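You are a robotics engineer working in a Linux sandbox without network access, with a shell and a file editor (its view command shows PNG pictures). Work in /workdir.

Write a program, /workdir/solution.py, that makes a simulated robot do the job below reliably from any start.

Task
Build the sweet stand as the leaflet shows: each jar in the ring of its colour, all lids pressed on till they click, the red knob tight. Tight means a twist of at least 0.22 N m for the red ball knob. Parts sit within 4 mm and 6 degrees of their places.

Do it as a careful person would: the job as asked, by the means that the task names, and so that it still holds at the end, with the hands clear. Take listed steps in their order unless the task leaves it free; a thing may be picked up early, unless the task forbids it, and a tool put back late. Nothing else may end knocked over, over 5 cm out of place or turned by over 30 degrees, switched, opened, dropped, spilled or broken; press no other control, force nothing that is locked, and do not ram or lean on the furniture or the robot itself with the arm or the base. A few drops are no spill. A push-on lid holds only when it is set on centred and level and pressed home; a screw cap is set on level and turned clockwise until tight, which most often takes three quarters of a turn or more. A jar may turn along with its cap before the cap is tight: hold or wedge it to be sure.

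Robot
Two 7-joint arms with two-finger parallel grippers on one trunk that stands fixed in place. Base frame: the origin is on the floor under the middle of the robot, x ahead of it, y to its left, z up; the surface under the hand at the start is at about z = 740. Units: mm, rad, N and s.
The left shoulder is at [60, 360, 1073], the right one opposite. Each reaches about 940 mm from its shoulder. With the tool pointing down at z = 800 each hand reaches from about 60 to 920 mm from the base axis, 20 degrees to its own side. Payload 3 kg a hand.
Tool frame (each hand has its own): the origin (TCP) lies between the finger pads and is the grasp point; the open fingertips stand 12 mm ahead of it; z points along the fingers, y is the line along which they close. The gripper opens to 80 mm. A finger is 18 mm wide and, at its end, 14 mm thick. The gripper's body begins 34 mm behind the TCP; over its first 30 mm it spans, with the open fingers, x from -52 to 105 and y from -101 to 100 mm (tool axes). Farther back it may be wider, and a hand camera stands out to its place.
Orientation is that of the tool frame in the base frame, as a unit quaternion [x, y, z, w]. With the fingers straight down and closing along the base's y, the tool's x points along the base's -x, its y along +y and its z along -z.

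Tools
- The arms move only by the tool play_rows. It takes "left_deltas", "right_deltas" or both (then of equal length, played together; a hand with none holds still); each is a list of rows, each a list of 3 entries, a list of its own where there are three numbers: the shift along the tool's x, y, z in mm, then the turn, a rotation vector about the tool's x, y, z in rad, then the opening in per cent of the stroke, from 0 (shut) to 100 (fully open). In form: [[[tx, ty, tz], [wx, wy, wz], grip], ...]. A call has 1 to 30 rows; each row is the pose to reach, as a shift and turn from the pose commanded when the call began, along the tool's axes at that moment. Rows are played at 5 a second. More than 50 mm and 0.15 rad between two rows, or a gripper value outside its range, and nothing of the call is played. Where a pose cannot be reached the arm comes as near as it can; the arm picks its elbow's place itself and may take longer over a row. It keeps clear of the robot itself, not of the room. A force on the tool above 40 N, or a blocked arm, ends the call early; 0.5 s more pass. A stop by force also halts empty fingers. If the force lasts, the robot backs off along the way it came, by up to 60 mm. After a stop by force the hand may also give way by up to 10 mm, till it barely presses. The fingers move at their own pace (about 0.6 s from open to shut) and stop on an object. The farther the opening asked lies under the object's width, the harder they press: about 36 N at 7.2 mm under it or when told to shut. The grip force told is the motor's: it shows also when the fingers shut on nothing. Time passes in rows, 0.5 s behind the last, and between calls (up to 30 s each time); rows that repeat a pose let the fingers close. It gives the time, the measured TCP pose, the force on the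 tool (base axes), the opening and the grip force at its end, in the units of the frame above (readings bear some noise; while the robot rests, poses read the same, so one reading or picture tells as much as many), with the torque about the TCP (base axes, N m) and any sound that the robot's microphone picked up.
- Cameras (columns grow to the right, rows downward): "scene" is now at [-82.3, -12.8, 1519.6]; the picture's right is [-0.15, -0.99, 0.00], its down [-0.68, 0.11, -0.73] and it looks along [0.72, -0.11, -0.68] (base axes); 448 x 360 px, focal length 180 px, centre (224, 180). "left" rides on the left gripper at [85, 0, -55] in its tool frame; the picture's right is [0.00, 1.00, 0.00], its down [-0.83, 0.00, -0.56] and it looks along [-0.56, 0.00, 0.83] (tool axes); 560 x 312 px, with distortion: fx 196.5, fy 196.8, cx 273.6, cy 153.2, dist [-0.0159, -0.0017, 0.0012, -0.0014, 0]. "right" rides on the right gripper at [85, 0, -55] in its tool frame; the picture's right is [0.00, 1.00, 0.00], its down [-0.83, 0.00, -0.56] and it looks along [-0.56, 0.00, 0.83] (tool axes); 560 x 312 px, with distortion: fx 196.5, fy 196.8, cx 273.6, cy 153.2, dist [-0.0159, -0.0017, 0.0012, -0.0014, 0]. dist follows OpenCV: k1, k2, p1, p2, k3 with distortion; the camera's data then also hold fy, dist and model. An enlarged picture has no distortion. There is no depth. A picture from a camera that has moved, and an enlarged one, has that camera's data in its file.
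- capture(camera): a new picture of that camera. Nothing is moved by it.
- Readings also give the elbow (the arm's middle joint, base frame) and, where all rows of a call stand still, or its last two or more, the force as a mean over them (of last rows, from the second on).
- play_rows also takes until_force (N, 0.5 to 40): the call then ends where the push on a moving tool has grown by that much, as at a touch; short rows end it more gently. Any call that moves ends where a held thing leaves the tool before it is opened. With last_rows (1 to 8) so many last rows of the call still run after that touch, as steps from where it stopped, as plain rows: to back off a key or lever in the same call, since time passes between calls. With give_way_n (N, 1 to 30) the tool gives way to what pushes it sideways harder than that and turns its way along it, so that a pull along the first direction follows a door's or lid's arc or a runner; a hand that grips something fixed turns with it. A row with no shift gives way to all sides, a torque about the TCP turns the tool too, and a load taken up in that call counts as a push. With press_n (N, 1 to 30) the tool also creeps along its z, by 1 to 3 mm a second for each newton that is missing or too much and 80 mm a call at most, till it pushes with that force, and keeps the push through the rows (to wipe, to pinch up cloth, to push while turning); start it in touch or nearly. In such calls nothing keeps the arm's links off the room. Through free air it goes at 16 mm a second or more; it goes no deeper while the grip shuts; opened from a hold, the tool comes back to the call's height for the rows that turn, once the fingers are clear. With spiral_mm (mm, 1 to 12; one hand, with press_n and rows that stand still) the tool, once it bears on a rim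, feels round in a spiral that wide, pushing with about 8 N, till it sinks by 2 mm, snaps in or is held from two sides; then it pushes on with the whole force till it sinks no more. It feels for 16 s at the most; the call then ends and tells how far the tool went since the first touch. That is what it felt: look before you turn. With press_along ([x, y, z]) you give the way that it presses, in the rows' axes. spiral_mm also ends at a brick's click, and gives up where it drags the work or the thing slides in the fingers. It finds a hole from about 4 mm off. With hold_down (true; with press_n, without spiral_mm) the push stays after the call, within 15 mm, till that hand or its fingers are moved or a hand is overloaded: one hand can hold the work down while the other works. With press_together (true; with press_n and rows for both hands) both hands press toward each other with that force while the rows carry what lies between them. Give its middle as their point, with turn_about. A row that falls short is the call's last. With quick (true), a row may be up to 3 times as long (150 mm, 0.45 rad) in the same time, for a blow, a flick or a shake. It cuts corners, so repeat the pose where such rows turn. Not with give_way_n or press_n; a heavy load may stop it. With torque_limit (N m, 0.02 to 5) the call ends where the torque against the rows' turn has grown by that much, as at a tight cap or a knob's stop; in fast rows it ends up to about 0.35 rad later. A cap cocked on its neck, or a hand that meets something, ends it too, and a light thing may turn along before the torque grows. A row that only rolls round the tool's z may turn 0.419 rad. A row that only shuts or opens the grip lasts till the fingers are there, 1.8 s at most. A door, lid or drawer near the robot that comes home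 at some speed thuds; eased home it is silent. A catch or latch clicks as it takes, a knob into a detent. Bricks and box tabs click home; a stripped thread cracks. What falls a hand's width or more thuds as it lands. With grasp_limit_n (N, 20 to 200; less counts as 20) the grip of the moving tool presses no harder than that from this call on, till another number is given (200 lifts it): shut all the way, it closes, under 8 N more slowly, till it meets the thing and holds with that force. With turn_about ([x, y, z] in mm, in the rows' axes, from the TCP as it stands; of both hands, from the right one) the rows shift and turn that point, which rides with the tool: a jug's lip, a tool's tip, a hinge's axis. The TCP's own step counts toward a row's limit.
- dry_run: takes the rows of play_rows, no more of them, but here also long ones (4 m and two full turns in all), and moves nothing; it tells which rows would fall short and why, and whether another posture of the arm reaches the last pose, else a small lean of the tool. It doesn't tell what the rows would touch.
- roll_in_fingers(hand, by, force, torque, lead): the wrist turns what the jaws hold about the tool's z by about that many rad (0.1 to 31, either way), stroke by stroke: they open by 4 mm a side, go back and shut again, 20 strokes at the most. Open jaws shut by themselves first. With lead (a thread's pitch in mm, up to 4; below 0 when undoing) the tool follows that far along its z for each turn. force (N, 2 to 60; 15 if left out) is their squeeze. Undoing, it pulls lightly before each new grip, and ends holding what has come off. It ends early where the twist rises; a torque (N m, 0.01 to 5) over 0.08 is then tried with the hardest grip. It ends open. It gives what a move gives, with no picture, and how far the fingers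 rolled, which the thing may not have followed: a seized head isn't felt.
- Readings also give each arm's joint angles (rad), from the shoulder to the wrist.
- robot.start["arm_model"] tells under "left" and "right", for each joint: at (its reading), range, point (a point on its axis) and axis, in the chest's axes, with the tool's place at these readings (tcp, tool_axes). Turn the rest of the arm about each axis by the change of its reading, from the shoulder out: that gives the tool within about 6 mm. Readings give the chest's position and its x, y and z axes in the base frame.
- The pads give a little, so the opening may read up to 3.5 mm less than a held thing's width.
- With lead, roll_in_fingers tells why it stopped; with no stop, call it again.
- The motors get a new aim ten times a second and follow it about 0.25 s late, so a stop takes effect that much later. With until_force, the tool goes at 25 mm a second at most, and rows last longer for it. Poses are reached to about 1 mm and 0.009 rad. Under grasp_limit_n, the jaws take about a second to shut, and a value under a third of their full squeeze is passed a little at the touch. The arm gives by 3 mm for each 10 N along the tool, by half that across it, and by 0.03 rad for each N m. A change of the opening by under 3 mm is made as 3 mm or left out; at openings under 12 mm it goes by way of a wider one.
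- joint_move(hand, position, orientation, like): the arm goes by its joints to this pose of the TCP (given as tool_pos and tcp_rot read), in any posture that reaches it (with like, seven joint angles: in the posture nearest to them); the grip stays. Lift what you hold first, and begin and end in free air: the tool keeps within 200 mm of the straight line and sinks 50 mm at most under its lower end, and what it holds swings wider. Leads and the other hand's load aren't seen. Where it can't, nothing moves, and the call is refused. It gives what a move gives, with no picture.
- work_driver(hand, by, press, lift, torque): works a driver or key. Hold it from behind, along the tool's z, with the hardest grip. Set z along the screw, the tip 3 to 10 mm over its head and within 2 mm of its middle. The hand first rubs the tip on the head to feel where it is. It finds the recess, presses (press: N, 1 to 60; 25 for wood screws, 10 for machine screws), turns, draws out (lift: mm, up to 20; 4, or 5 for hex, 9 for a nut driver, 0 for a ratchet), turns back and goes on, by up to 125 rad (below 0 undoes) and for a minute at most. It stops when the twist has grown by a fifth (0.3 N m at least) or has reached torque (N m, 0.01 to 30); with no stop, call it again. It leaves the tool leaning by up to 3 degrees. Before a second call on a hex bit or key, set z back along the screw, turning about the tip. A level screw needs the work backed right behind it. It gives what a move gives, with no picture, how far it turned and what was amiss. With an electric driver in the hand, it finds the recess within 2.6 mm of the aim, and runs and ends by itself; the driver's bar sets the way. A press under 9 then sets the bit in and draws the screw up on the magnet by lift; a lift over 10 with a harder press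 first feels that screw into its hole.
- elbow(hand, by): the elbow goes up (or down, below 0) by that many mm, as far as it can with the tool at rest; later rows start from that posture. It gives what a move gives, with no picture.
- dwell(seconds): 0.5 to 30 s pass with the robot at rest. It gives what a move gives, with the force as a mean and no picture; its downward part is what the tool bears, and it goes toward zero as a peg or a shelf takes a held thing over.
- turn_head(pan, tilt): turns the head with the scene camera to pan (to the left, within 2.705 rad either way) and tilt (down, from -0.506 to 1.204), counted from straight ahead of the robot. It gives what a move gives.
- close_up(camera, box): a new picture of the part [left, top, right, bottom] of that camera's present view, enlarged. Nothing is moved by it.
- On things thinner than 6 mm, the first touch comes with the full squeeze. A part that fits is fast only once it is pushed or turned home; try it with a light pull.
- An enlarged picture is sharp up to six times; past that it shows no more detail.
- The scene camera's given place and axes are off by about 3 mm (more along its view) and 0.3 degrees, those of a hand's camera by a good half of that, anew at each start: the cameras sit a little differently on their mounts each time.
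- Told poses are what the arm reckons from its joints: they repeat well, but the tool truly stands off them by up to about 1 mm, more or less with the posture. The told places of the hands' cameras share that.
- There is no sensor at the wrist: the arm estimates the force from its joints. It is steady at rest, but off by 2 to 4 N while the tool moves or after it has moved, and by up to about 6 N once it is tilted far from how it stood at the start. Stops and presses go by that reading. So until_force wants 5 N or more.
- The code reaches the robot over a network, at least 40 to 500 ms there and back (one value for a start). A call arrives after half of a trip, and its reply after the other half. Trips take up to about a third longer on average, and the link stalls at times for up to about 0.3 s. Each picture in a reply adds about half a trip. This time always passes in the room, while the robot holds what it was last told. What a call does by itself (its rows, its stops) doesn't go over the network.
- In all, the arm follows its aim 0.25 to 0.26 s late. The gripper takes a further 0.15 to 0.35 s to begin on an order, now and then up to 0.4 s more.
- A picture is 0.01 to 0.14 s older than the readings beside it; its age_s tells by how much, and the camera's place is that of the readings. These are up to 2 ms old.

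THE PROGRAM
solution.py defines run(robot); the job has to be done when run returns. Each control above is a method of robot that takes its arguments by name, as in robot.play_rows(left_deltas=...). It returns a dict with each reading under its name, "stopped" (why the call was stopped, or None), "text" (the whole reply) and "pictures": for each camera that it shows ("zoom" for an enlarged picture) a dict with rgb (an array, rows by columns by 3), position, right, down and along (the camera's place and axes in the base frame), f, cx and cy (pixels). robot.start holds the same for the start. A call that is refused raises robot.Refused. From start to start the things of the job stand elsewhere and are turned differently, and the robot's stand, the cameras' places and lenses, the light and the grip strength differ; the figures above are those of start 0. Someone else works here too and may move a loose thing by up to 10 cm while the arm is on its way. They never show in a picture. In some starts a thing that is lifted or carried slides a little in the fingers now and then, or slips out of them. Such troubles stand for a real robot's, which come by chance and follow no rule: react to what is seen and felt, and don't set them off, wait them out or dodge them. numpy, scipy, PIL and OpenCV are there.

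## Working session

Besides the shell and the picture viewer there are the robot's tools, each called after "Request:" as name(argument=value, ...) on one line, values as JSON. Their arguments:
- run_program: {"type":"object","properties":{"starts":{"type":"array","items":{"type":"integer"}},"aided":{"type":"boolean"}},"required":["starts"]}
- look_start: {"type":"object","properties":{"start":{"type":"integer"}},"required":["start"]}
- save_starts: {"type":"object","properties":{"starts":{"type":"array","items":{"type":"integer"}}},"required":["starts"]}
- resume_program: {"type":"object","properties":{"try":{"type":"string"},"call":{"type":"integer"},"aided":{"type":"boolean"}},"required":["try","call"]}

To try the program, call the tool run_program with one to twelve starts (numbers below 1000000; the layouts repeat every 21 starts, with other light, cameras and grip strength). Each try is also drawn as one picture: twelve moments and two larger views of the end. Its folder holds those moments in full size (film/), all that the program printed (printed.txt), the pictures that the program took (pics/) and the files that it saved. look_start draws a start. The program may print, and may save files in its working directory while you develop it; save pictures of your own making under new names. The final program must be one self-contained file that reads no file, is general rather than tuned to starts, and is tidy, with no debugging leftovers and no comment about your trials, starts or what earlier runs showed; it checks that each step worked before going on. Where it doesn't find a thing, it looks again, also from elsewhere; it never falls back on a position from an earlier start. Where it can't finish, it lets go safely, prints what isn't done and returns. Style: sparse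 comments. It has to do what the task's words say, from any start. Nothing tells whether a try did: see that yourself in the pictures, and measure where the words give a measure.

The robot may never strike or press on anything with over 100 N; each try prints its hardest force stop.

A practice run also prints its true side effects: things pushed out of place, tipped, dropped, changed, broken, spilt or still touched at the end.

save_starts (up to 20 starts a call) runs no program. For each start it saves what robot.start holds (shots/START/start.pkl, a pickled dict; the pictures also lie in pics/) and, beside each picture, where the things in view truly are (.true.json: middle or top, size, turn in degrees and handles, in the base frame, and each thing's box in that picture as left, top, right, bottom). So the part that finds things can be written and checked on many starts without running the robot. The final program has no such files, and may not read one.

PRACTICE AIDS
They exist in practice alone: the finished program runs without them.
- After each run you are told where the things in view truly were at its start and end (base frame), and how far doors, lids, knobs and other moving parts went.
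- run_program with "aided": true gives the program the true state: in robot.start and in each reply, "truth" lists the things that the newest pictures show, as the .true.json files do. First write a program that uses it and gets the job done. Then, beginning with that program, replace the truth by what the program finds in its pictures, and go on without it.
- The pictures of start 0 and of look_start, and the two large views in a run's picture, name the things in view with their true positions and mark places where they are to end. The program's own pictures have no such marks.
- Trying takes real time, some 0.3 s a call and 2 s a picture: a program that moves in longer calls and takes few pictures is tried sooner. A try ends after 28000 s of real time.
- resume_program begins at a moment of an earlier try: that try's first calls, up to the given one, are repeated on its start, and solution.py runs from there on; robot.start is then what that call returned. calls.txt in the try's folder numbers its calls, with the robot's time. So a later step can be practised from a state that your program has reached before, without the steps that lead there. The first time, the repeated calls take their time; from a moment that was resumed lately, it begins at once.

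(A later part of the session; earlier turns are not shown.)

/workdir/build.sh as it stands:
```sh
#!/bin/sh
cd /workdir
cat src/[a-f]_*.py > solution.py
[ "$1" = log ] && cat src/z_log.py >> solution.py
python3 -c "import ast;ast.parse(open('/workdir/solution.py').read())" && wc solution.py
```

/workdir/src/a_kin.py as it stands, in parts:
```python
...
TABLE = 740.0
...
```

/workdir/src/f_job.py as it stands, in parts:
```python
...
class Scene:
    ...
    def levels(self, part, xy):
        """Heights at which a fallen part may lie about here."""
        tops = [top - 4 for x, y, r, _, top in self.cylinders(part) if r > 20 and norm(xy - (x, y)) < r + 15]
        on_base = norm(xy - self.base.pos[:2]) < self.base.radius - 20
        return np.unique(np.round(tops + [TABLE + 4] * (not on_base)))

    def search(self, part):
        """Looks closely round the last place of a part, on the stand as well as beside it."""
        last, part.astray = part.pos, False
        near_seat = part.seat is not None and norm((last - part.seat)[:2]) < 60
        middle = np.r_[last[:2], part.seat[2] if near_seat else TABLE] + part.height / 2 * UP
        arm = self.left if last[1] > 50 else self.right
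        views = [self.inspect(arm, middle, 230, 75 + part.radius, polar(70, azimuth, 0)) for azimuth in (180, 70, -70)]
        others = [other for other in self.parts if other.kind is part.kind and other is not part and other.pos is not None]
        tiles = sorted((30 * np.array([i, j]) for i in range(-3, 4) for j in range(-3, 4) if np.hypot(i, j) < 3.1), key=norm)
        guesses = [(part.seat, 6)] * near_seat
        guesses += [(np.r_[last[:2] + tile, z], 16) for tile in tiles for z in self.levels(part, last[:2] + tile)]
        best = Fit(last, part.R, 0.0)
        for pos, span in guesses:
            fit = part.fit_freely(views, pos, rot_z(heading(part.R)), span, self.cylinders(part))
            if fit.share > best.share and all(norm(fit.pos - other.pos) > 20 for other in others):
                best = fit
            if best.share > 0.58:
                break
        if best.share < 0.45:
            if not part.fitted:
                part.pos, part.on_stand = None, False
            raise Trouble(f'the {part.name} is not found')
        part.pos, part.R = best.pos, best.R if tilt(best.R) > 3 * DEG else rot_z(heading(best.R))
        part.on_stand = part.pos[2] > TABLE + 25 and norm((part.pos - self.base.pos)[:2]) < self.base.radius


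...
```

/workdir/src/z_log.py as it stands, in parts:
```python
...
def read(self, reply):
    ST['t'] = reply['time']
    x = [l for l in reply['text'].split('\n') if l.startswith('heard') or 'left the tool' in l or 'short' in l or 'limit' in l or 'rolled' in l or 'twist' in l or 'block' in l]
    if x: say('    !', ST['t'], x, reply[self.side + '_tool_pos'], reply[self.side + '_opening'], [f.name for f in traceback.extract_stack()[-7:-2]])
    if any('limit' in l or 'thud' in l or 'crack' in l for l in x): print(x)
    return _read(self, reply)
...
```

```bash
cd /workdir && cut -c1-200 runs/017_start0/log.txt | head -230
```

```text
    #1 mount_from pad_outline share 0.93 moved [-0.1  1.2 -0.3] tilt 179.6 
    #2 mount_from pad_outline share 0.90 moved [-0.6  0.7 -1.4] tilt 180.0 
  [38] survey [] cpu 7.9
  [38] plan ('right', 'blue jar', [602.0, 255.0, 744.0], [35, 35, 120, -65]) cpu 3.7
    #12 locate blue jar share 0.84 moved [0.  0.7 0. ] tilt 0.0 err [ 0.8 -0.7  0. ] prior [ 0.8 -1.4  0. ]
    #13 locate blue jar share 0.85 moved [ 0.6 -0.3  0. ] tilt 0.0 err [ 1.4 -1.   0. ] prior [ 0.8 -0.7  0. ]
  [72] take ('right', 'blue jar', 41.0) cpu 2.1
    #14 check_hold blue jar share 0.67 moved [ 0.1 -0.3 -1.2] tilt 0.4 err [ 0.7 -0.3  0.5] prior [ 0.5 -0.1  1.7]
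    #14 check_hold blue jar share 0.60 moved [ 0.6 -1.3  1.7] tilt 0.4 err [ 1.1 -1.3 -0.6] prior [ 0.5 -0.1 -2.3]
    #14 check_hold blue jar share 0.23 moved [ 0.5 -1.   0.4] tilt 0.5 err [ 1.  -1.1 -5.9] prior [ 0.5 -0.1 -6.3]
    #14 check_hold blue jar share 0.29 moved [ 0.5 -1.   0.3] tilt 0.6 err [  1.  -1. -10.] prior [  0.5  -0.1 -10.3]
    #14 locate base share 0.68 moved [1.7 0.1 0. ] tilt 0.0 err [ 1.3 -0.4  0. ] prior [-0.4 -0.5  0. ] yaw -0.4
    #15 check_hold blue jar share 0.68 moved [ 0.2 -0.4 -0.3] tilt 0.5 err [ 0.1 -0.2 -0.5] prior [-0.1  0.3 -0.2]
    #15 check_hold blue jar share 0.57 moved [ 0.8 -1.6  2.2] tilt 0.5 err [ 0.7 -1.4 -2. ] prior [-0.1  0.3 -4.2]
    #15 check_hold blue jar share 0.33 moved [-1.3  2.8 -1.1] tilt 1.8 err [-1.4  3.  -9.3] prior [-0.1  0.3 -8.2]
    #15 check_hold blue jar share 0.32 moved [ 0.  -0.  -0.5] tilt 0.4 err [ -0.1   0.2 -12.7] prior [ -0.1   0.3 -12.2]
    #15 locate base share 0.66 moved [-0.3  0.5  0. ] tilt 0.0 err [1.  0.1 0. ] prior [ 1.3 -0.4  0. ] yaw -0.2
  [78] sink 772 3.8 force [-0.4 -0.3  1.9] cpu 0.0
    #16 locate blue jar share 0.77 moved [0.1 0.3 0. ] tilt 0.0 err [ 0.8 -0.2 -0. ] prior [ 0.7 -0.5 -0. ]
  [81] seat_jar blue jar DONE cpu 6.2
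  [81] plan ('right', 'green jar', [714.0, 27.0, 744.0], [10, 10, 55, 100]) cpu 2.1
    #17 locate green jar share 0.87 moved [0.  1.1 0. ] tilt 0.0 err [ 0.9 -0.5  0. ] prior [ 0.9 -1.5  0. ]
    #18 locate green jar share 0.87 moved [-0.  0.  0.] tilt 0.0 err [ 0.9 -0.4  0. ] prior [ 0.9 -0.5  0. ]
  [109] take ('right', 'green jar', 41.0) cpu 6.3
    #19 check_hold green jar share 0.77 moved [ 0.  -0.2 -1.2] tilt 0.4 err [ 0.8 -0.6  1. ] prior [ 0.8 -0.4  2.2]
    #19 locate base share 0.94 moved [-0.3  0.2  0. ] tilt 0.0 err [0.7 0.3 0. ] prior [1.  0.1 0. ] yaw -0.3
    #20 check_hold green jar share 0.74 moved [-0.   0.3 -0.4] tilt 0.3 err [ 0.5 -0.8  0.4] prior [ 0.6 -1.1  0.8]
    #20 locate base share 0.85 moved [ 0.1 -0.9  0. ] tilt 0.0 err [ 0.8 -0.6  0. ] prior [0.7 0.3 0. ] yaw -0.3
  [115] sink 772 4.4 force [-1.   0.9  0.6] cpu 0.0
    #21 locate green jar share 0.74 moved [0.  1.6 0. ] tilt 0.0 err [ 0.1 -0.  -0. ] prior [ 0.1 -1.6 -0. ]
  [118] seat_jar green jar DONE cpu 8.7
  [118] plan ('right', 'orange jar', [604.0, 28.0, 744.0], [0, 0, 55, -30]) cpu 1.6
    #22 locate orange jar share 0.84 moved [0.1 0.4 0. ] tilt 0.0 err [ 1.2 -0.1  0. ] prior [ 1.1 -0.5  0. ]
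    #23 locate orange jar share 0.86 moved [-0.2 -0.4  0. ] tilt 0.0 err [ 1.  -0.5  0. ] prior [ 1.2 -0.1  0. ]
  [144] take ('right', 'orange jar', 41.0) cpu 6.9
    #24 check_hold orange jar share 0.72 moved [ 0.5 -0.2 -0.2] tilt 0.5 err [ 1.2 -0.2 -0.7] prior [ 0.8 -0.  -0.5]
    #24 check_hold orange jar share 0.64 moved [ 1.6 -0.8  1. ] tilt 0.7 err [ 2.3 -0.8 -3.5] prior [ 0.8 -0.  -4.5]
    #24 check_hold orange jar share 0.37 moved [ 3.3 -1.8  0.6] tilt 2.2 err [ 4.1 -1.9 -8. ] prior [ 0.8 -0.  -8.5]
    #24 check_hold orange jar share 0.36 moved [ 5.1 -2.9  0.6] tilt 3.8 err [  5.9  -2.9 -11.9] prior [  0.8  -0.  -12.5]
    #24 locate base share 0.76 moved [-0.1  0.5  0. ] tilt 0.0 err [ 0.8 -0.2  0. ] prior [ 0.8 -0.6  0. ] yaw -0.1
    #25 check_hold orange jar share 0.84 moved [-0.   0.   0.1] tilt 0.9 err [ 1.  -0.6 -0.6] prior [ 1.  -0.7 -0.8]
    #25 locate base share 0.67 moved [-0.3  0.2  0. ] tilt 0.0 err [ 0.5 -0.   0. ] prior [ 0.8 -0.2  0. ] yaw -0.6
  [150] sink 772 3.5 force [-0.6  0.5  0.7] cpu 0.0
    #26 locate orange jar share 0.79 moved [0.2 0.5 0. ] tilt 0.0 err [-0.  0. -0.] prior [-0.3 -0.5 -0. ]
  [153] seat_jar orange jar DONE cpu 8.9
  [153] plan ('right', 'yellow jar', [604.0, 103.0, 744.0], [0, 0, 55, 30]) cpu 1.4
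    #27 locate yellow jar share 0.92 moved [-0.3  0.5  0. ] tilt 0.0 err [ 0.4 -0.3  0. ] prior [ 0.6 -0.8  0. ]
    #28 locate yellow jar share 0.90 moved [-0.3 -0.1  0. ] tilt 0.0 err [ 0.1 -0.4  0. ] prior [ 0.4 -0.3  0. ]
  [171] take ('right', 'yellow jar', 40.6) cpu 1.2
    #29 check_hold yellow jar share 0.79 moved [-0.2  0.  -0.6] tilt 0.0 err [ 0.7 -0.2  0.5] prior [ 0.8 -0.2  1.1]
    #29 locate base share 0.96 moved [ 0.5 -0.3  0. ] tilt 0.0 err [ 1.  -0.3  0. ] prior [ 0.5 -0.   0. ] yaw -0.3
    #30 check_hold yellow jar share 0.80 moved [ 0.   0.1 -0.1] tilt 0.0 err [ 0.8 -0.4  0.3] prior [ 0.7 -0.4  0.4]
    #30 locate base share 0.85 moved [-0.3 -0.3  0. ] tilt 0.0 err [ 0.7 -0.7  0. ] prior [ 1.  -0.3  0. ] yaw -0.1
  [177] sink 772 4.1 force [-1.   0.8  0.8] cpu 0.0
    #31 locate yellow jar share 0.84 moved [0.8 0.3 0. ] tilt 0.0 err [-0.1 -0.7 -0. ] prior [-0.9 -0.9 -0. ]
  [180] seat_jar yellow jar DONE cpu 2.9
  [180] plan ('right', 'red jar', [712.0, 179.0, 744.0], [20, 20, 55, 20]) cpu 3.5
    #32 locate red jar share 0.90 moved [1.3 2.  0. ] tilt 0.0 err [1.3 0.  0. ] prior [-0.  -1.9  0. ]
    #33 locate red jar share 0.80 moved [-0.6 -0.9  0. ] tilt 0.0 err [ 0.7 -0.9  0. ] prior [1.3 0.  0. ]
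  [207] take ('right', 'red jar', 41.0) cpu 3.1
    #34 check_hold red jar share 0.77 moved [ 0.7  0.3 -0.1] tilt 0.0 err [ 0.2 -0.1 -0.6] prior [-0.5 -0.4 -0.5]
    #34 locate base share 0.81 moved [-0.4  0.8  0. ] tilt 0.0 err [0.3 0.1 0. ] prior [ 0.7 -0.7  0. ] yaw -0.1
    #35 check_hold red jar share 0.69 moved [ 0.   0.1 -0. ] tilt 0.0 err [ 0.4  0.4 -1.2] prior [ 0.4  0.3 -1.2]
    #35 check_hold red jar share 0.53 moved [1.9 0.7 1.4] tilt 0.1 err [ 2.3  1.1 -3.8] prior [ 0.4  0.3 -5.2]
    #35 check_hold red jar share 0.27 moved [1.7 0.6 0.6] tilt 0.9 err [ 2.1  1.  -8.6] prior [ 0.4  0.3 -9.2]
    #35 check_hold red jar share 0.34 moved [-0.6 -0.1 -0.3] tilt 0.0 err [ -0.2   0.2 -13.5] prior [  0.4   0.3 -13.2]
    #35 locate base share 0.75 moved [-0.3  0.   0. ] tilt 0.0 err [0.1 0.1 0. ] prior [0.3 0.1 0. ] yaw -0.0
  [213] sink 772 3.1 force [-1.3  1.5  0.5] cpu 0.0
    #36 locate red jar share 0.74 moved [0.1 0.1 0. ] tilt 0.0 err [ 0.2 -0.7 -0. ] prior [ 0.1 -0.8 -0. ]
  [216] seat_jar red jar DONE cpu 7.0
  [216] plan ('right', 'lid', [824.0, -386.0, 744.0], [35, 35, 5, -65]) cpu 5.8
    #37 locate lid share 0.81 moved [1.9 0.7 0. ] tilt 0.0 err [ 0.5 -0.4  0. ] prior [-1.4 -1.1  0. ]
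    #38 locate lid share 0.78 moved [-0.8 -0.2  0. ] tilt 0.0 err [-0.3 -0.6  0. ] prior [ 0.5 -0.4  0. ]
  [248] take ('right', 'lid', 14.4) cpu 7.2
    #39 check_hold lid share 0.91 moved [ 0.1 -0.1 -0.6] tilt 0.0 err [ 0.  -0.2 -0.1] prior [-0.1 -0.1  0.5]
    #39 locate blue jar share 0.68 moved [ 0.9 -0.1  0. ] tilt 0.0 err [ 0.6 -0.1 -0. ] prior [-0.3  0.  -0. ]
    #40 check_hold lid share 0.85 moved [ 0.  -0.1 -0.2] tilt 0.0 err [ 0.8  0.2 -0.4] prior [ 0.8  0.2 -0.2]
    #40 locate blue jar share 0.71 moved [-0.1  0.1  0. ] tilt 0.0 err [ 0.5  0.  -0. ] prior [ 0.6 -0.1 -0. ]
  [254] sink 838 5.1 force [-1.9  0.1  1.9] cpu 0.0
    ! 255.7 ['heard: snap'] [813.6, -94.2, 871.5] 14.4 ['g', 'close_jar', 'stay', 'play', 'call']
  [260] close_jar blue jar DONE cpu 13.2
  [260] plan ('right', 'lid', [736.0, -343.0, 744.0], [0, 0, 40, 5]) cpu 2.0
    #41 locate lid share 0.88 moved [1.5 0.7 0. ] tilt 0.0 err [ 0.2 -0.4  0. ] prior [-1.3 -1.1  0. ]
    #42 locate lid share 0.85 moved [-0.6 -0.4  0. ] tilt 0.0 err [-0.4 -0.7  0. ] prior [ 0.2 -0.4  0. ]
  [293] take ('right', 'lid', 14.4) cpu 11.6
    #43 check_hold lid share 0.90 moved [-0.   0.  -0.4] tilt 0.0 err [0.8 0.2 0. ] prior [0.9 0.2 0.4]
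    #43 locate green jar share 0.62 moved [ 0.3 -0.6  0. ] tilt 0.0 err [-0.1  0.4 -0. ] prior [-0.5  1.  -0. ]
    #44 check_hold lid share 0.87 moved [-0.1 -0.  -0. ] tilt 0.0 err [-0.1 -0.8  0.7] prior [-0.  -0.8  0.7]
    #44 locate green jar share 0.68 moved [ 0.4 -0.5  0. ] tilt 0.0 err [ 0.3 -0.1 -0. ] prior [-0.1  0.4 -0. ]
  [299] sink 838 5.6 force [0.5 1.2 1.3] cpu 0.0
    ! 301.4 ['heard: snap'] [813.7, -185.9, 869.7] 14.4 ['g', 'close_jar', 'stay', 'play', 'call']
  [305] close_jar green jar DONE cpu 13.7
  [305] plan ('right', 'lid', [649.0, -416.0, 744.0], [0, 0, -5, 65]) cpu 1.7
    #45 locate lid share 0.89 moved [ 1.6 -0.1  0. ] tilt 0.0 
    #46 locate lid share 0.86 moved [-0.3 -0.3  0. ] tilt 0.0 
  [340] take ('right', 'lid', 14.4) cpu 12.5
    #47 check_hold lid share 0.85 moved [-0.  -0.2 -0.3] tilt 0.3 
    #47 locate orange jar share 0.75 moved [1.1 0.5 0. ] tilt 0.0 err [-0.1  0.4 -0. ] prior [-1.1 -0.1 -0. ]
    #48 check_hold lid share 0.90 moved [-0. -0. -0.] tilt 0.7 
    #48 locate orange jar share 0.83 moved [ 0.2 -0.2  0. ] tilt 0.0 err [ 0.2  0.2 -0. ] prior [-0.1  0.4 -0. ]
  [346] sink 838 5.4 force [ 0.1 -0.5  2. ] cpu 0.0
    ! 348.4 ['heard: snap'] [730.9, -68.3, 869.8] 14.4 ['g', 'close_jar', 'stay', 'play', 'call']
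  [352] close_jar orange jar DONE cpu 14.4
  [352] plan ('right', 'lid', [605.0, -582.0, 744.0], [0, 0, -25, 30]) cpu 1.4
    #49 locate lid share 0.91 moved [ 1.1 -1.2  0. ] tilt 0.0 
    #50 locate lid share 0.92 moved [0.  0.1 0. ] tilt 0.0 
  [377] take ('right', 'lid', 14.4) cpu 3.2
    #51 check_hold lid share 0.90 moved [0.1 0.  0.1] tilt 0.2 
    #51 locate yellow jar share 0.85 moved [0.7 0.  0. ] tilt 0.0 err [ 0.1  0.2 -0. ] prior [-0.6  0.1 -0. ]
    #52 check_hold lid share 0.89 moved [ 0.   0.1 -0. ] tilt 0.1 
    #52 locate yellow jar share 0.86 moved [-0.1 -0.5  0. ] tilt 0.0 err [ 0.1 -0.4 -0. ] prior [ 0.1  0.2 -0. ]
  [383] sink 838 4.9 force [-1.   1.7  1.4] cpu 0.0
    ! 385.2 ['heard: snap'] [730.1, -214.3, 869.7] 14.4 ['g', 'close_jar', 'stay', 'play', 'call']
  [389] close_jar yellow jar DONE cpu 4.8
  [389] plan ('right', 'lid', [597.0, -194.0, 740.0], [0, 0, -5, 35]) cpu 1.1
    #53 locate lid share 0.75 moved [0.4 0.4 0. ] tilt 0.0 err [ 1.  -0.2  0. ] prior [ 0.7 -0.5  0. ]
    #54 locate lid share 0.81 moved [-0.3 -0.2  0. ] tilt 0.0 err [ 0.7 -0.4  0. ] prior [ 1.  -0.2  0. ]
  [405] take ('right', 'lid', 14.4) cpu 0.5
    #55 check_hold lid share 0.92 moved [ 0.1  0.  -0.2] tilt 0.0 err [ 0.1 -0.2  0. ] prior [ 0.  -0.2  0.2]
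    #55 locate red jar share 0.86 moved [0.3 0.2 0. ] tilt 0.0 err [ 0.5 -0.5 -0. ] prior [ 0.2 -0.7 -0. ]
    #56 check_hold lid share 0.90 moved [ 0.2  0.1 -0.1] tilt 0.0 err [ 0.8 -0.3  0.3] prior [ 0.6 -0.4  0.4]
    #56 locate red jar share 0.82 moved [ 0.1 -0.2  0. ] tilt 0.0 err [ 0.6 -0.8 -0. ] prior [ 0.5 -0.5 -0. ]
  [411] sink 838 5.2 force [-0.4  1.   2. ] cpu 0.0
    ! 413.2 ['heard: snap'] [677.7, -141.0, 869.8] 14.7 ['g', 'close_jar', 'stay', 'play', 'call']
  [418] close_jar red jar DONE cpu 1.8
    #57 locate rod share 0.80 moved [-0.  -0.4  0. ] tilt 0.0 err [ 0.1 -0.2  0. ] prior [0.1 0.1 0. ]
  [421] plan ('right', 'long sleeve', [822.0, 257.0, 744.0], None) cpu 3.7
  [421] plan ('right', 'long sleeve', [600.0, -60.0, 740.0], [55, 55, -10, 110]) cpu 2.0
  [432] plan ('left', 'long sleeve', [822.0, 257.0, 744.0], [0, 0, -5, -35]) cpu 1.7
    #58 locate long sleeve share 0.85 moved [-0.7  1.3  0. ] tilt 0.0 err [0.2 0.3 0. ] prior [ 0.9 -1.   0. ]
    #59 locate long sleeve share 0.91 moved [-0.2 -0.1  0. ] tilt 0.0 err [0.  0.2 0. ] prior [0.2 0.3 0. ]
  [450] take ('left', 'long sleeve', 19.8) cpu 0.4
    #60 check_hold long sleeve share 0.76 moved [ 0.3 -0.2  0.3] tilt 0.5 err [-0.3  0.9  0.1] prior [-0.5  1.1 -0.1]
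  [456] sink 728 12.0 force [1.7 1.1 1. ] cpu 0.0
  [463] plan ('right', 'long sleeve', [600.0, -60.0, 740.0], [55, 55, -10, 110]) cpu 3.0
    #61 locate long sleeve share 1.00 moved [0.  0.1 0. ] tilt 0.0 err [-0.2  0.1  0. ] prior [-0.2  0.   0. ]
    #62 locate long sleeve share 0.82 moved [-0.3 -0.2  0. ] tilt 0.0 err [-0.4 -0.1  0. ] prior [-0.2  0.1  0. ]
    #63 locate long sleeve share 0.74 moved [0. 0. 0.] tilt 0.0 err [-0.4 -0.1  0. ] prior [-0.4 -0.1  0. ]
  [500] take ('right', 'long sleeve', 19.2) cpu 7.6
    #64 check_hold long sleeve share 0.93 moved [-0.2 -0.  -0.3] tilt 0.0 err [ 0.4 -0.2 -0.5] prior [ 0.5 -0.2 -0.2]
    #65 check_hold long sleeve share 0.95 moved [-0.  -0.1 -0. ] tilt 0.0 err [ 1.  -0.8 -0.1] prior [ 1.  -0.7 -0. ]
  [508] sink 987 0.1 force [-0.3  2.3 -2.3] cpu 0.0
  [518] sink 792 0.4 force [-0.8  1.5 -1.3] cpu 0.0
  [523] sink 766 9.4 force [-1.1  2.2  0.5] cpu 0.0
    #66 locate long sleeve share 0.78 moved [-0.4  0.8  0. ] tilt 0.0 err [-0.3  0.6  0. ] prior [ 0.1 -0.2  0. ]
  [532] thread long sleeve DONE cpu 19.4
    #67 locate rod share 0.87 moved [ 0.1 -0.   0. ] tilt 0.0 err [ 0.1 -0.3  0. ] prior [ 0.1 -0.2  0. ]
  [533] plan ('right', 'upper tier', [757.0, -513.0, 744.0], [-45, -45, -90, -90]) cpu 5.8
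    #68 locate upper tier share 0.84 moved [ 1.5 -1.1  0. ] tilt 0.0 err [-0.1 -1.4  0. ] prior [-1.6 -0.3  0. ] yaw 0.0
    #69 locate upper tier share 0.71 moved [0.  0.2 0. ] tilt 0.0 err [-0.1 -1.3  0. ] prior [-0.1 -1.4  0. ] yaw 0.3
    ! 553.1 ['stopped in row 9 (right hand): the held thing left the tool; the commanded pose is now the measured one'] [759.0, -519.1, 866.1] 0.0 ['take', 'back_out', 'slide', 'play', 'call']
[553] >>> setback: the upper tier slipped out
  [591] survey ['upper tier'] cpu 3.9
[599] >>> cpu 122
```

```bash
cd /workdir && python3 - <<'E'
s=open('src/f_job.py').read()
s=s.replace("guesses = [(part.seat, 6)] * near_seat","guesses = [(part.seat, 6)] if near_seat else []")
s=s.replace("[TABLE + 4] * (not on_base)","([] if on_base else [TABLE + 4])")
open('src/f_job.py','w').write(s)
E
./build.sh log; grep -n "rolled" -r exp*.py tmp/src_v1/*.py | head; grep -rh "rolled" runs/01[0-5]*/printed.txt | head -5 | cut -c1-400
```

```text
 1458  9267 71683 solution.py
fingers rolled: 12.008
fingers rolled: 12.008
fingers rolled: 9.687
fingers rolled: 12.008
fingers rolled: 12.008
```

```bash
cd /workdir && grep -n -B2 -A8 "roll_in_fingers" tmp/src_v1/f_job.py exp3.py | head -60; grep -rh -B3 -A3 "rolled" runs/01[3-5]*/printed.txt | cut -c1-300 | head -40
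```

```text
tmp/src_v1/f_job.py-416-        self.look(arm, [tip, tip + 30 * UP], 30)
tmp/src_v1/f_job.py-417-        for _ in range(3):
tmp/src_v1/f_job.py:418:            reply = arm.read(self.robot.roll_in_fingers(hand='right', by=12, force=20, torque=0.35, lead=1.25))
tmp/src_v1/f_job.py-419-            print(reply['text'])
tmp/src_v1/f_job.py-420-            self.look(arm, [tip, tip + 30 * UP], 30)
tmp/src_v1/f_job.py-421-            if 'twist' in reply['text'] or 'tight' in reply['text']:
tmp/src_v1/f_job.py-422-                break
tmp/src_v1/f_job.py-423-        self.release(arm, self.base.pos + STACK[KNOB] * UP)
tmp/src_v1/f_job.py-424-        knob.on_stand = True
tmp/src_v1/f_job.py-425-        self.locate(self.tier, self.inspect(arm, self.tier.pos, 280), 4)
tmp/src_v1/f_job.py-426-
```

Request:
run_program(starts=[0,4,7,2], aided=true)

```text
start 0: the program ran to its end; ended at 784 s after 459 calls; force stops 0; side effects: none; picture: runs/018_start0/film.png
truly, at the start (base frame, mm): sweet stand base middle [752.0, -142.0, 874.0], turned -90.0 degrees; red sweet jar middle [712.0, 181.0, 781.0], turned 108.0 degrees; yellow sweet jar middle [603.0, 104.0, 781.0], turned 27.0 degrees; green sweet jar middle [713.0, 29.0, 781.0], turned 13.0 degrees; blue sweet jar middle [601.0, 256.0, 781.0], turned 13.0 degrees; orange sweet jar middle [603.0, 28.0, 781.0], turned 89.0 degrees; pink sweet jar middle [713.0, 105.0, 781.0], turned -174.0 degrees; purple sweet jar middle [602.0, 180.0, 781.0], turned -112.0 degrees; white sweet jar middle [711.0, 257.0, 781.0], turned 176.0 degrees; long spacer sleeve middle [821.0, 258.0, 806.0], turned 0.0 degrees; short spacer sleeve middle [801.0, 138.0, 774.0], turned -143.0 degrees; upper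 tier middle [759.0, -513.0, 764.0], turned -90.0 degrees; jar lid middle [596.0, -193.0, 754.0], turned 94.0 degrees; jar lid middle [597.0, -339.0, 758.0], turned -96.0 degrees; jar lid middle [737.0, -342.0, 758.0], turned 0.0 degrees; jar lid middle [825.0, -385.0, 758.0], turned -86.0 degrees
truly, at the end (base frame, mm): sweet stand base middle [752.0, -142.0, 874.0], turned -90.0 degrees; red sweet jar middle [677.0, -142.0, 813.0], turned 75.0 degrees; yellow sweet jar middle [730.0, -215.0, 813.0], turned 1.0 degrees; green sweet jar middle [814.0, -186.0, 814.0], turned 58.0 degrees; blue sweet jar middle [814.0, -96.0, 813.0], turned -172.0 degrees; orange sweet jar middle [728.0, -69.0, 813.0], turned 100.0 degrees; pink sweet jar middle [713.0, 105.0, 781.0], turned -174.0 degrees; purple sweet jar middle [602.0, 180.0, 781.0], turned -112.0 degrees; white sweet jar middle [711.0, 257.0, 781.0], turned 176.0 degrees; long spacer sleeve middle [752.0, -143.0, 838.0], turned 91.0 degrees; short spacer sleeve middle [595.0, -57.0, 770.0], turned -160.0 degrees; upper tier middle [752.0, -142.0, 921.0], turned -90.0 degrees; jar lid middle [677.0, -142.0, 856.0], turned 138.0 degrees; jar lid middle [597.0, -340.0, 758.0], turned -96.0 degrees; jar lid middle [814.0, -186.0, 856.0], turned -35.0 degrees; jar lid middle [814.0, -96.0, 856.0], turned -156.0 degrees
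[590] setback: the upper tier slipped out
[725] setback: no room for the short sleeve
[734] setback: no room for the short sleeve
[742] setback: no room for the short sleeve
[750] setback: no room for the short sleeve
[758] setback: no room for the short sleeve
[768] setback: no room for the short sleeve
[784] Not done: the short sleeve is not on the rod; the knob is not on the rod; the knob is not tight; the purple jar is not in its ring; the white jar is not in its ring; the pink jar is not in its ring; the purple jar is not closed; the white jar is not closed; the pink jar is not closed
[784] cpu 160

start 4: the program ran to its end; ended at 1376 s after 621 calls; force stops 0; side effects: none; picture: runs/018_start4/film.png
truly, at the start (base frame, mm): sweet stand base middle [767.0, -153.0, 874.0], turned -90.0 degrees; red sweet jar middle [730.0, 197.0, 781.0], turned 109.0 degrees; yellow sweet jar middle [623.0, 118.0, 781.0], turned 28.0 degrees; green sweet jar middle [827.0, 188.0, 781.0], turned 58.0 degrees; blue sweet jar middle [618.0, 270.0, 781.0], turned 14.0 degrees; orange sweet jar middle [625.0, 42.0, 781.0], turned 90.0 degrees; pink sweet jar middle [746.0, 63.0, 781.0], turned -73.0 degrees; purple sweet jar middle [620.0, 194.0, 781.0], turned -111.0 degrees; white sweet jar middle [728.0, 273.0, 781.0], turned 177.0 degrees; long spacer sleeve middle [838.0, 277.0, 806.0], turned 2.0 degrees; short spacer sleeve middle [843.0, 125.0, 774.0], turned 2.0 degrees; upper tier middle [771.0, -507.0, 764.0], turned -88.0 degrees; jar lid middle [583.0, -343.0, 758.0], turned 2.0 degrees; jar lid middle [663.0, -340.0, 758.0], turned 2.0 degrees; jar lid middle [743.0, -337.0, 758.0], turned 2.0 degrees; jar lid middle [823.0, -334.0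, 758.0], turned 2.0 degrees
truly, at the end (base frame, mm): sweet stand base middle [767.0, -153.0, 874.0], turned -90.0 degrees; red sweet jar middle [692.0, -153.0, 813.0], turned 74.0 degrees; yellow sweet jar middle [744.0, -225.0, 813.0], turned 2.0 degrees; green sweet jar middle [829.0, -197.0, 813.0], turned 117.0 degrees; blue sweet jar middle [829.0, -108.0, 813.0], turned -116.0 degrees; orange sweet jar middle [745.0, -81.0, 813.0], turned 105.0 degrees; pink sweet jar middle [741.0, -198.0, 943.0], turned -2.0 degrees; purple sweet jar middle [819.0, -153.0, 943.0], turned 169.0 degrees; white sweet jar middle [742.0, -108.0, 943.0], turned 65.0 degrees; long spacer sleeve middle [767.0, -153.0, 838.0], turned 83.0 degrees; short spacer sleeve middle [767.0, -153.0, 971.0], turned 0.0 degrees; upper tier middle [767.0, -153.0, 921.0], turned -90.0 degrees; jar lid middle [741.0, -198.0, 986.0], turned 52.0 degrees; jar lid middle [744.0, -225.0, 856.0], turned -13.0 degrees; jar lid middle [829.0, -197.0, 856.0], turned -33.0 degrees; jar lid middle [829.0, -108.0, 856.0], turned 32.0 degrees
[1376] The stand is built.
[1376] cpu 217

start 7: the program ran to its end; ended at 1093 s after 534 calls; force stops 0; side effects: none; picture: runs/018_start7/film.png
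truly, at the start (base frame, mm): sweet stand base middle [757.0, -191.0, 874.0], turned -86.0 degrees; red sweet jar middle [717.0, 147.0, 781.0], turned 107.0 degrees; yellow sweet jar middle [560.0, -94.0, 777.0], turned -6.0 degrees; green sweet jar middle [716.0, -5.0, 781.0], turned 12.0 degrees; blue sweet jar middle [591.0, 203.0, 781.0], turned 9.0 degrees; orange sweet jar middle [606.0, -4.0, 781.0], turned 88.0 degrees; pink sweet jar middle [716.0, 71.0, 781.0], turned -175.0 degrees; purple sweet jar middle [621.0, 103.0, 781.0], turned 99.0 degrees; white sweet jar middle [718.0, 223.0, 781.0], turned 175.0 degrees; long spacer sleeve middle [828.0, 222.0, 806.0], turned 0.0 degrees; short spacer sleeve middle [826.0, 17.0, 774.0], turned 123.0 degrees; upper tier middle [778.0, -571.0, 764.0], turned -91.0 degrees; jar lid middle [581.0, -286.0, 754.0], turned 22.0 degrees; jar lid middle [680.0, -398.0, 758.0], turned -1.0 degrees; jar lid middle [760.0, -400.0, 758.0], turned -1.0 degrees; jar lid middle [840.0, -402.0, 758.0], turned -1.0 degrees
truly, at the end (base frame, mm): sweet stand base middle [757.0, -191.0, 874.0], turned -86.0 degrees; red sweet jar middle [682.0, -195.0, 813.0], turned 72.0 degrees; yellow sweet jar middle [739.0, -263.0, 813.0], turned 3.0 degrees; green sweet jar middle [822.0, -230.0, 813.0], turned 56.0 degrees; blue sweet jar middle [816.0, -141.0, 813.0], turned 159.0 degrees; orange sweet jar middle [730.0, -119.0, 813.0], turned 33.0 degrees; pink sweet jar middle [734.0, -236.0, 943.0], turned -145.0 degrees; purple sweet jar middle [810.0, -186.0, 943.0], turned 35.0 degrees; white sweet jar middle [729.0, -147.0, 943.0], turned 85.0 degrees; long spacer sleeve middle [757.0, -190.0, 838.0], turned 10.0 degrees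; short spacer sleeve middle [757.0, -190.0, 971.0], turned 123.0 degrees; upper tier middle [757.0, -190.0, 921.0], turned -86.0 degrees; jar lid middle [734.0, -236.0, 986.0], turned 67.0 degrees; jar lid middle [739.0, -263.0, 856.0], turned -7.0 degrees; jar lid middle [822.0, -230.0, 856.0], turned 39.0 degrees; jar lid middle [816.0, -141.0, 856.0], turned -82.0 degrees
[1093] The stand is built.
[1093] cpu 156

start 2: the program ran to its end; ended at 1179 s after 584 calls; force stops 0; side effects: none; picture: runs/018_start2/film.png
truly, at the start (base frame, mm): sweet stand base middle [723.0, -204.0, 874.0], turned -91.0 degrees; red sweet jar middle [820.0, 140.0, 781.0], turned 105.0 degrees; yellow sweet jar middle [611.0, 70.0, 781.0], turned 24.0 degrees; green sweet jar middle [719.0, -9.0, 781.0], turned 11.0 degrees; blue sweet jar middle [616.0, 222.0, 781.0], turned 11.0 degrees; orange sweet jar middle [609.0, -6.0, 781.0], turned 87.0 degrees; pink sweet jar middle [693.0, 119.0, 781.0], turned -174.0 degrees; purple sweet jar middle [614.0, 146.0, 781.0], turned -114.0 degrees; white sweet jar middle [726.0, 219.0, 781.0], turned 174.0 degrees; long spacer sleeve middle [836.0, 216.0, 806.0], turned -2.0 degrees; short spacer sleeve middle [789.0, 66.0, 774.0], turned -152.0 degrees; upper tier middle [774.0, -569.0, 764.0], turned -94.0 degrees; jar lid middle [561.0, -131.0, 754.0], turned 91.0 degrees; jar lid middle [643.0, -387.0, 758.0], turned -113.0 degrees; jar lid middle [764.0, -397.0, 758.0], turned -4.0 degrees; jar lid middle [844.0, -402.0, 758.0], turned -4.0 degrees
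truly, at the end (base frame, mm): sweet stand base middle [723.0, -204.0, 874.0], turned -91.0 degrees; red sweet jar middle [648.0, -201.0, 813.0], turned 144.0 degrees; yellow sweet jar middle [699.0, -275.0, 813.0], turned 4.0 degrees; green sweet jar middle [784.0, -249.0, 813.0], turned 68.0 degrees; blue sweet jar middle [786.0, -160.0, 813.0], turned -139.0 degrees; orange sweet jar middle [702.0, -130.0, 813.0], turned 7.0 degrees; pink sweet jar middle [697.0, -248.0, 943.0], turned -148.0 degrees; purple sweet jar middle [776.0, -204.0, 943.0], turned -114.0 degrees; white sweet jar middle [699.0, -160.0, 943.0], turned 89.0 degrees; long spacer sleeve middle [722.0, -204.0, 838.0], turned 22.0 degrees; short spacer sleeve middle [723.0, -204.0, 971.0], turned -154.0 degrees; upper tier middle [723.0, -204.0, 921.0], turned -91.0 degrees; jar lid middle [699.0, -160.0, 986.0], turned 11.0 degrees; jar lid middle [648.0, -201.0, 856.0], turned -98.0 degrees; jar lid middle [784.0, -249.0, 856.0], turned 26.0 degrees; jar lid middle [786.0, -160.0, 856.0], turned -99.0 degrees
[101] setback: the green jar is not where it was
[1179] The stand is built.
[1179] cpu 201
```

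```bash
cd /workdir && grep -n "slipped" runs/018_start0/log.txt; sed -n '/slipped out/,$p' runs/018_start0/log.txt | cut -c1-220 | head -90
```

```text
162:[590] >>> setback: the upper tier slipped out
[590] >>> setback: the upper tier slipped out
  [629] survey ['upper tier'] cpu 2.8
    #84 fit_freely upper tier share 0.84 moved [ 0.4  1.8 -0.5] tilt 0.0 err [-0.4  0.9 -0.5] prior [-0.8 -0.9  0. ] yaw 0.2
    #84 fit_freely upper tier share 0.85 moved [0. 0. 0.] tilt 0.3 err [-0.4  0.9 -0.5] prior [-0.4  0.9 -0.5] yaw 0.0
    #84 fit_freely upper tier share 0.85 moved [-0. -0. -0.] tilt 0.3 err [-0.4  0.9 -0.6] prior [-0.4  0.9 -0.5] yaw 0.0
  [637] search ('upper tier', array([ 759.6, -513.1,  743.4]), np.float64(0.0)) cpu 6.2
    #87 locate rod share 0.77 moved [ 0.  -0.1  0. ] tilt 0.0 err [-0.  -0.1  0. ] prior [-0. -0.  0.]
  [646] plan ('right', 'upper tier', [760.0, -513.0, 743.0], [-45, -45, -90, -90]) cpu 6.2
    #88 locate upper tier share 0.82 moved [ 0.5 -1.8  0. ] tilt 0.0 err [ 0.1 -0.9 -0.6] prior [-0.4  0.9 -0.6] yaw 0.2
    #89 locate upper tier share 0.74 moved [0.1 0.1 0. ] tilt 0.0 err [ 0.2 -0.8 -0.6] prior [ 0.1 -0.9 -0.6] yaw 0.3
  [672] take ('right', 'upper tier', 23.7) cpu 0.8
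    #90 check_hold upper tier share 0.83 moved [-0.1  0.1 -1.7] tilt 0.6 err [ 0.3 -1.1 -1. ] prior [ 0.4 -1.2  0.7] yaw 0.6
    #91 check_hold upper tier share 0.79 moved [-0.   0.  -0.2] tilt 0.6 err [ 0.4 -0.9 -0.5] prior [ 0.4 -1.  -0.3] yaw 0.0
  [680] sink 987 0.5 force [ 0.3 -1.  -1.8] cpu 0.0
  [684] sink 917 0.1 force [ 0.3 -1.3 -0.3] cpu 0.0
  [688] sink 891 8.8 force [-1.4 -0.9  0.4] cpu 0.0
    #92 locate upper tier share 0.82 moved [-0.2 -0.6  0. ] tilt 0.0 err [-0.2 -0.7  0. ] prior [-0.  -0.1  0. ] yaw -0.2
  [694] thread upper tier DONE cpu 7.4
  [694] plan ('right', 'short sleeve', [802.0, 138.0, 744.0], None) cpu 4.1
  [694] plan ('right', 'short sleeve', [600.0, -60.0, 740.0], [0, 0, 0, 25]) cpu 2.2
  [704] plan ('left', 'short sleeve', [802.0, 138.0, 744.0], [0, 0, -20, -35]) cpu 1.8
    #93 locate short sleeve share 0.84 moved [-0.7  1.4  0. ] tilt 0.0 err [0.3 1.  0. ] prior [ 1.  -0.4  0. ]
    #94 locate short sleeve share 0.81 moved [ 0.1 -0.1  0. ] tilt 0.0 err [0.4 0.8 0. ] prior [0.3 1.  0. ]
  [722] take ('left', 'short sleeve', 18.6) cpu 0.6
    #95 check_hold short sleeve share 0.26 moved [-0.1 -0.  -0. ] tilt 0.7 err [ 0.4  0.4 16.4] prior [ 0.5  0.4 16.5]
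    #95 check_hold short sleeve share 0.33 moved [-0.1 -0.   0.1] tilt 0.7 err [ 0.4  0.4 12.5] prior [ 0.5  0.4 12.5]
    #95 check_hold short sleeve share 0.33 moved [-0.1  0.   0.3] tilt 0.8 err [0.4 0.4 8.8] prior [0.5 0.4 8.5]
    #95 check_hold short sleeve share 0.43 moved [ 0.5 -0.4 -1.9] tilt 2.9 err [1.  0.1 2.6] prior [0.5 0.4 4.5]
  [725] sink 728 28.8 force [1.6 0.1 0.4] cpu 0.0
[725] >>> setback: no room for the short sleeve
    #96 check_hold short sleeve share 0.26 moved [ 0.1 -0.1  0.4] tilt 0.0 err [ 0.5 -0.  16.8] prior [ 0.4  0.  16.4]
    #96 check_hold short sleeve share 0.37 moved [-0.1 -0.  -0.1] tilt 0.0 err [ 0.4  0.  12.3] prior [ 0.4  0.  12.4]
    #96 check_hold short sleeve share 0.35 moved [ 0.  -0.   0.7] tilt 0.3 err [ 0.5 -0.   9.1] prior [0.4 0.  8.4]
    #96 check_hold short sleeve share 0.45 moved [ 0.6 -0.3 -2. ] tilt 2.8 err [ 1.  -0.3  2.4] prior [0.4 0.  4.4]
  [734] sink 732 28.6 force [ 0.4 -0.1  0.6] cpu 0.0
[734] >>> setback: no room for the short sleeve
    #97 check_hold short sleeve share 0.23 moved [-0.1  0.  -0.2] tilt 0.0 err [ 1.   0.1 16. ] prior [ 1.1  0.1 16.2] truetilt 1
    #97 check_hold short sleeve share 0.29 moved [-0.1  0.  -0.1] tilt 0.0 err [ 1.   0.1 12.2] prior [ 1.1  0.1 12.2] truetilt 1
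    #97 check_hold short sleeve share 0.31 moved [-0.1  0.   0.2] tilt 0.0 err [1.1 0.1 8.4] prior [1.1 0.1 8.2] truetilt 1
    #97 check_hold short sleeve share 0.43 moved [ 0.3 -0.2 -1.9] tilt 2.3 err [ 1.4 -0.1  2.3] prior [1.1 0.1 4.2] truetilt 1
  [742] sink 728 28.8 force [ 1.1 -0.6  0.3] cpu 0.0
[742] >>> setback: no room for the short sleeve
    #98 check_hold short sleeve share 0.32 moved [ 0.1 -0.   0.3] tilt 0.2 err [ 0.4  0.3 17.2] prior [ 0.3  0.3 16.9] truetilt 1
    #98 check_hold short sleeve share 0.37 moved [-0.1  0.   0.3] tilt 0.2 err [ 0.2  0.4 13.1] prior [ 0.3  0.3 12.9] truetilt 1
    #98 check_hold short sleeve share 0.39 moved [-0.2  0.1  0.7] tilt 0.7 err [0.1 0.5 9.5] prior [0.3 0.3 8.9] truetilt 1
    #98 check_hold short sleeve share 0.42 moved [ 0.3 -0.2 -1.8] tilt 2.4 err [0.6 0.2 3. ] prior [0.3 0.3 4.9] truetilt 1
  [750] sink 732 28.9 force [ 2.6 -0.3  0.4] cpu 0.0
[750] >>> setback: no room for the short sleeve
    #99 check_hold short sleeve share 0.30 moved [-0.2  0.2 -0.6] tilt 0.0 err [ 1.3 -0.5 16.6] prior [ 1.5 -0.6 17.3] truetilt 2
    #99 check_hold short sleeve share 0.32 moved [-0.1  0.   0.1] tilt 0.0 err [ 1.4 -0.6 13.3] prior [ 1.5 -0.6 13.3] truetilt 2
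    #99 check_hold short sleeve share 0.32 moved [-0.  -0.   0.1] tilt 0.0 err [ 1.5 -0.6  9.4] prior [ 1.5 -0.6  9.3] truetilt 2
    #99 check_hold short sleeve share 0.36 moved [ 0.5 -0.3 -1.6] tilt 2.3 err [ 2.  -1.   3.6] prior [ 1.5 -0.6  5.3] truetilt 2
  [758] sink 728 28.9 force [ 2.1 -0.1  0.1] cpu 0.0
[758] >>> setback: no room for the short sleeve
    #100 check_hold short sleeve share 0.28 moved [-0.1  0.1  0.1] tilt 0.0 err [ 1.2 -0.8 17.4] prior [ 1.2 -0.9 17.3] truetilt 3
    #100 check_hold short sleeve share 0.40 moved [-0.2  0.1  0.1] tilt 0.0 err [ 1.  -0.8 13.5] prior [ 1.2 -0.9 13.3] truetilt 3
    #100 check_hold short sleeve share 0.33 moved [-0.2  0.1  0.3] tilt 0.0 err [ 1.  -0.8  9.6] prior [ 1.2 -0.9  9.3] truetilt 3
    #100 check_hold short sleeve share 0.45 moved [ 0.1 -0.  -1.7] tilt 1.7 err [ 1.3 -0.9  3.6] prior [ 1.2 -0.9  5.3] truetilt 3
  [768] sink 732 28.9 force [1.5 0.6 0.6] cpu 0.0
[768] >>> setback: no room for the short sleeve
    #101 check_hold short sleeve share 0.21 moved [-0.2  0.1 -0.1] tilt 0.3 err [ 1.  -1.1 17.3] prior [ 1.1 -1.2 17.3] truetilt 3
    #101 check_hold short sleeve share 0.28 moved [-0.1  0.   0.1] tilt 0.3 err [ 1.  -1.2 13.5] prior [ 1.1 -1.2 13.3] truetilt 3
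    #101 check_hold short sleeve share 0.25 moved [-0.1  0.   0.4] tilt 0.4 err [ 1.  -1.2  9.7] prior [ 1.1 -1.2  9.3] truetilt 3
    #101 check_hold short sleeve share 0.31 moved [ 0.3 -0.2 -1.6] tilt 2.2 err [ 1.4 -1.4  3.8] prior [ 1.1 -1.2  5.3] truetilt 3
  [776] sink 728 29.0 force [ 1.2  0.1 -0.6] cpu 0.0
  [777] sink 730 27.0 force [1.9 0.3 0.9] cpu 0.0
[784] >>> Not done: the short sleeve is not on the rod; the knob is not on the rod; the knob is not tight; the purple jar is not in its ring; the white jar is not in its ring; the pink jar is not in its ring; the purple 
[784] >>> cpu 160
```

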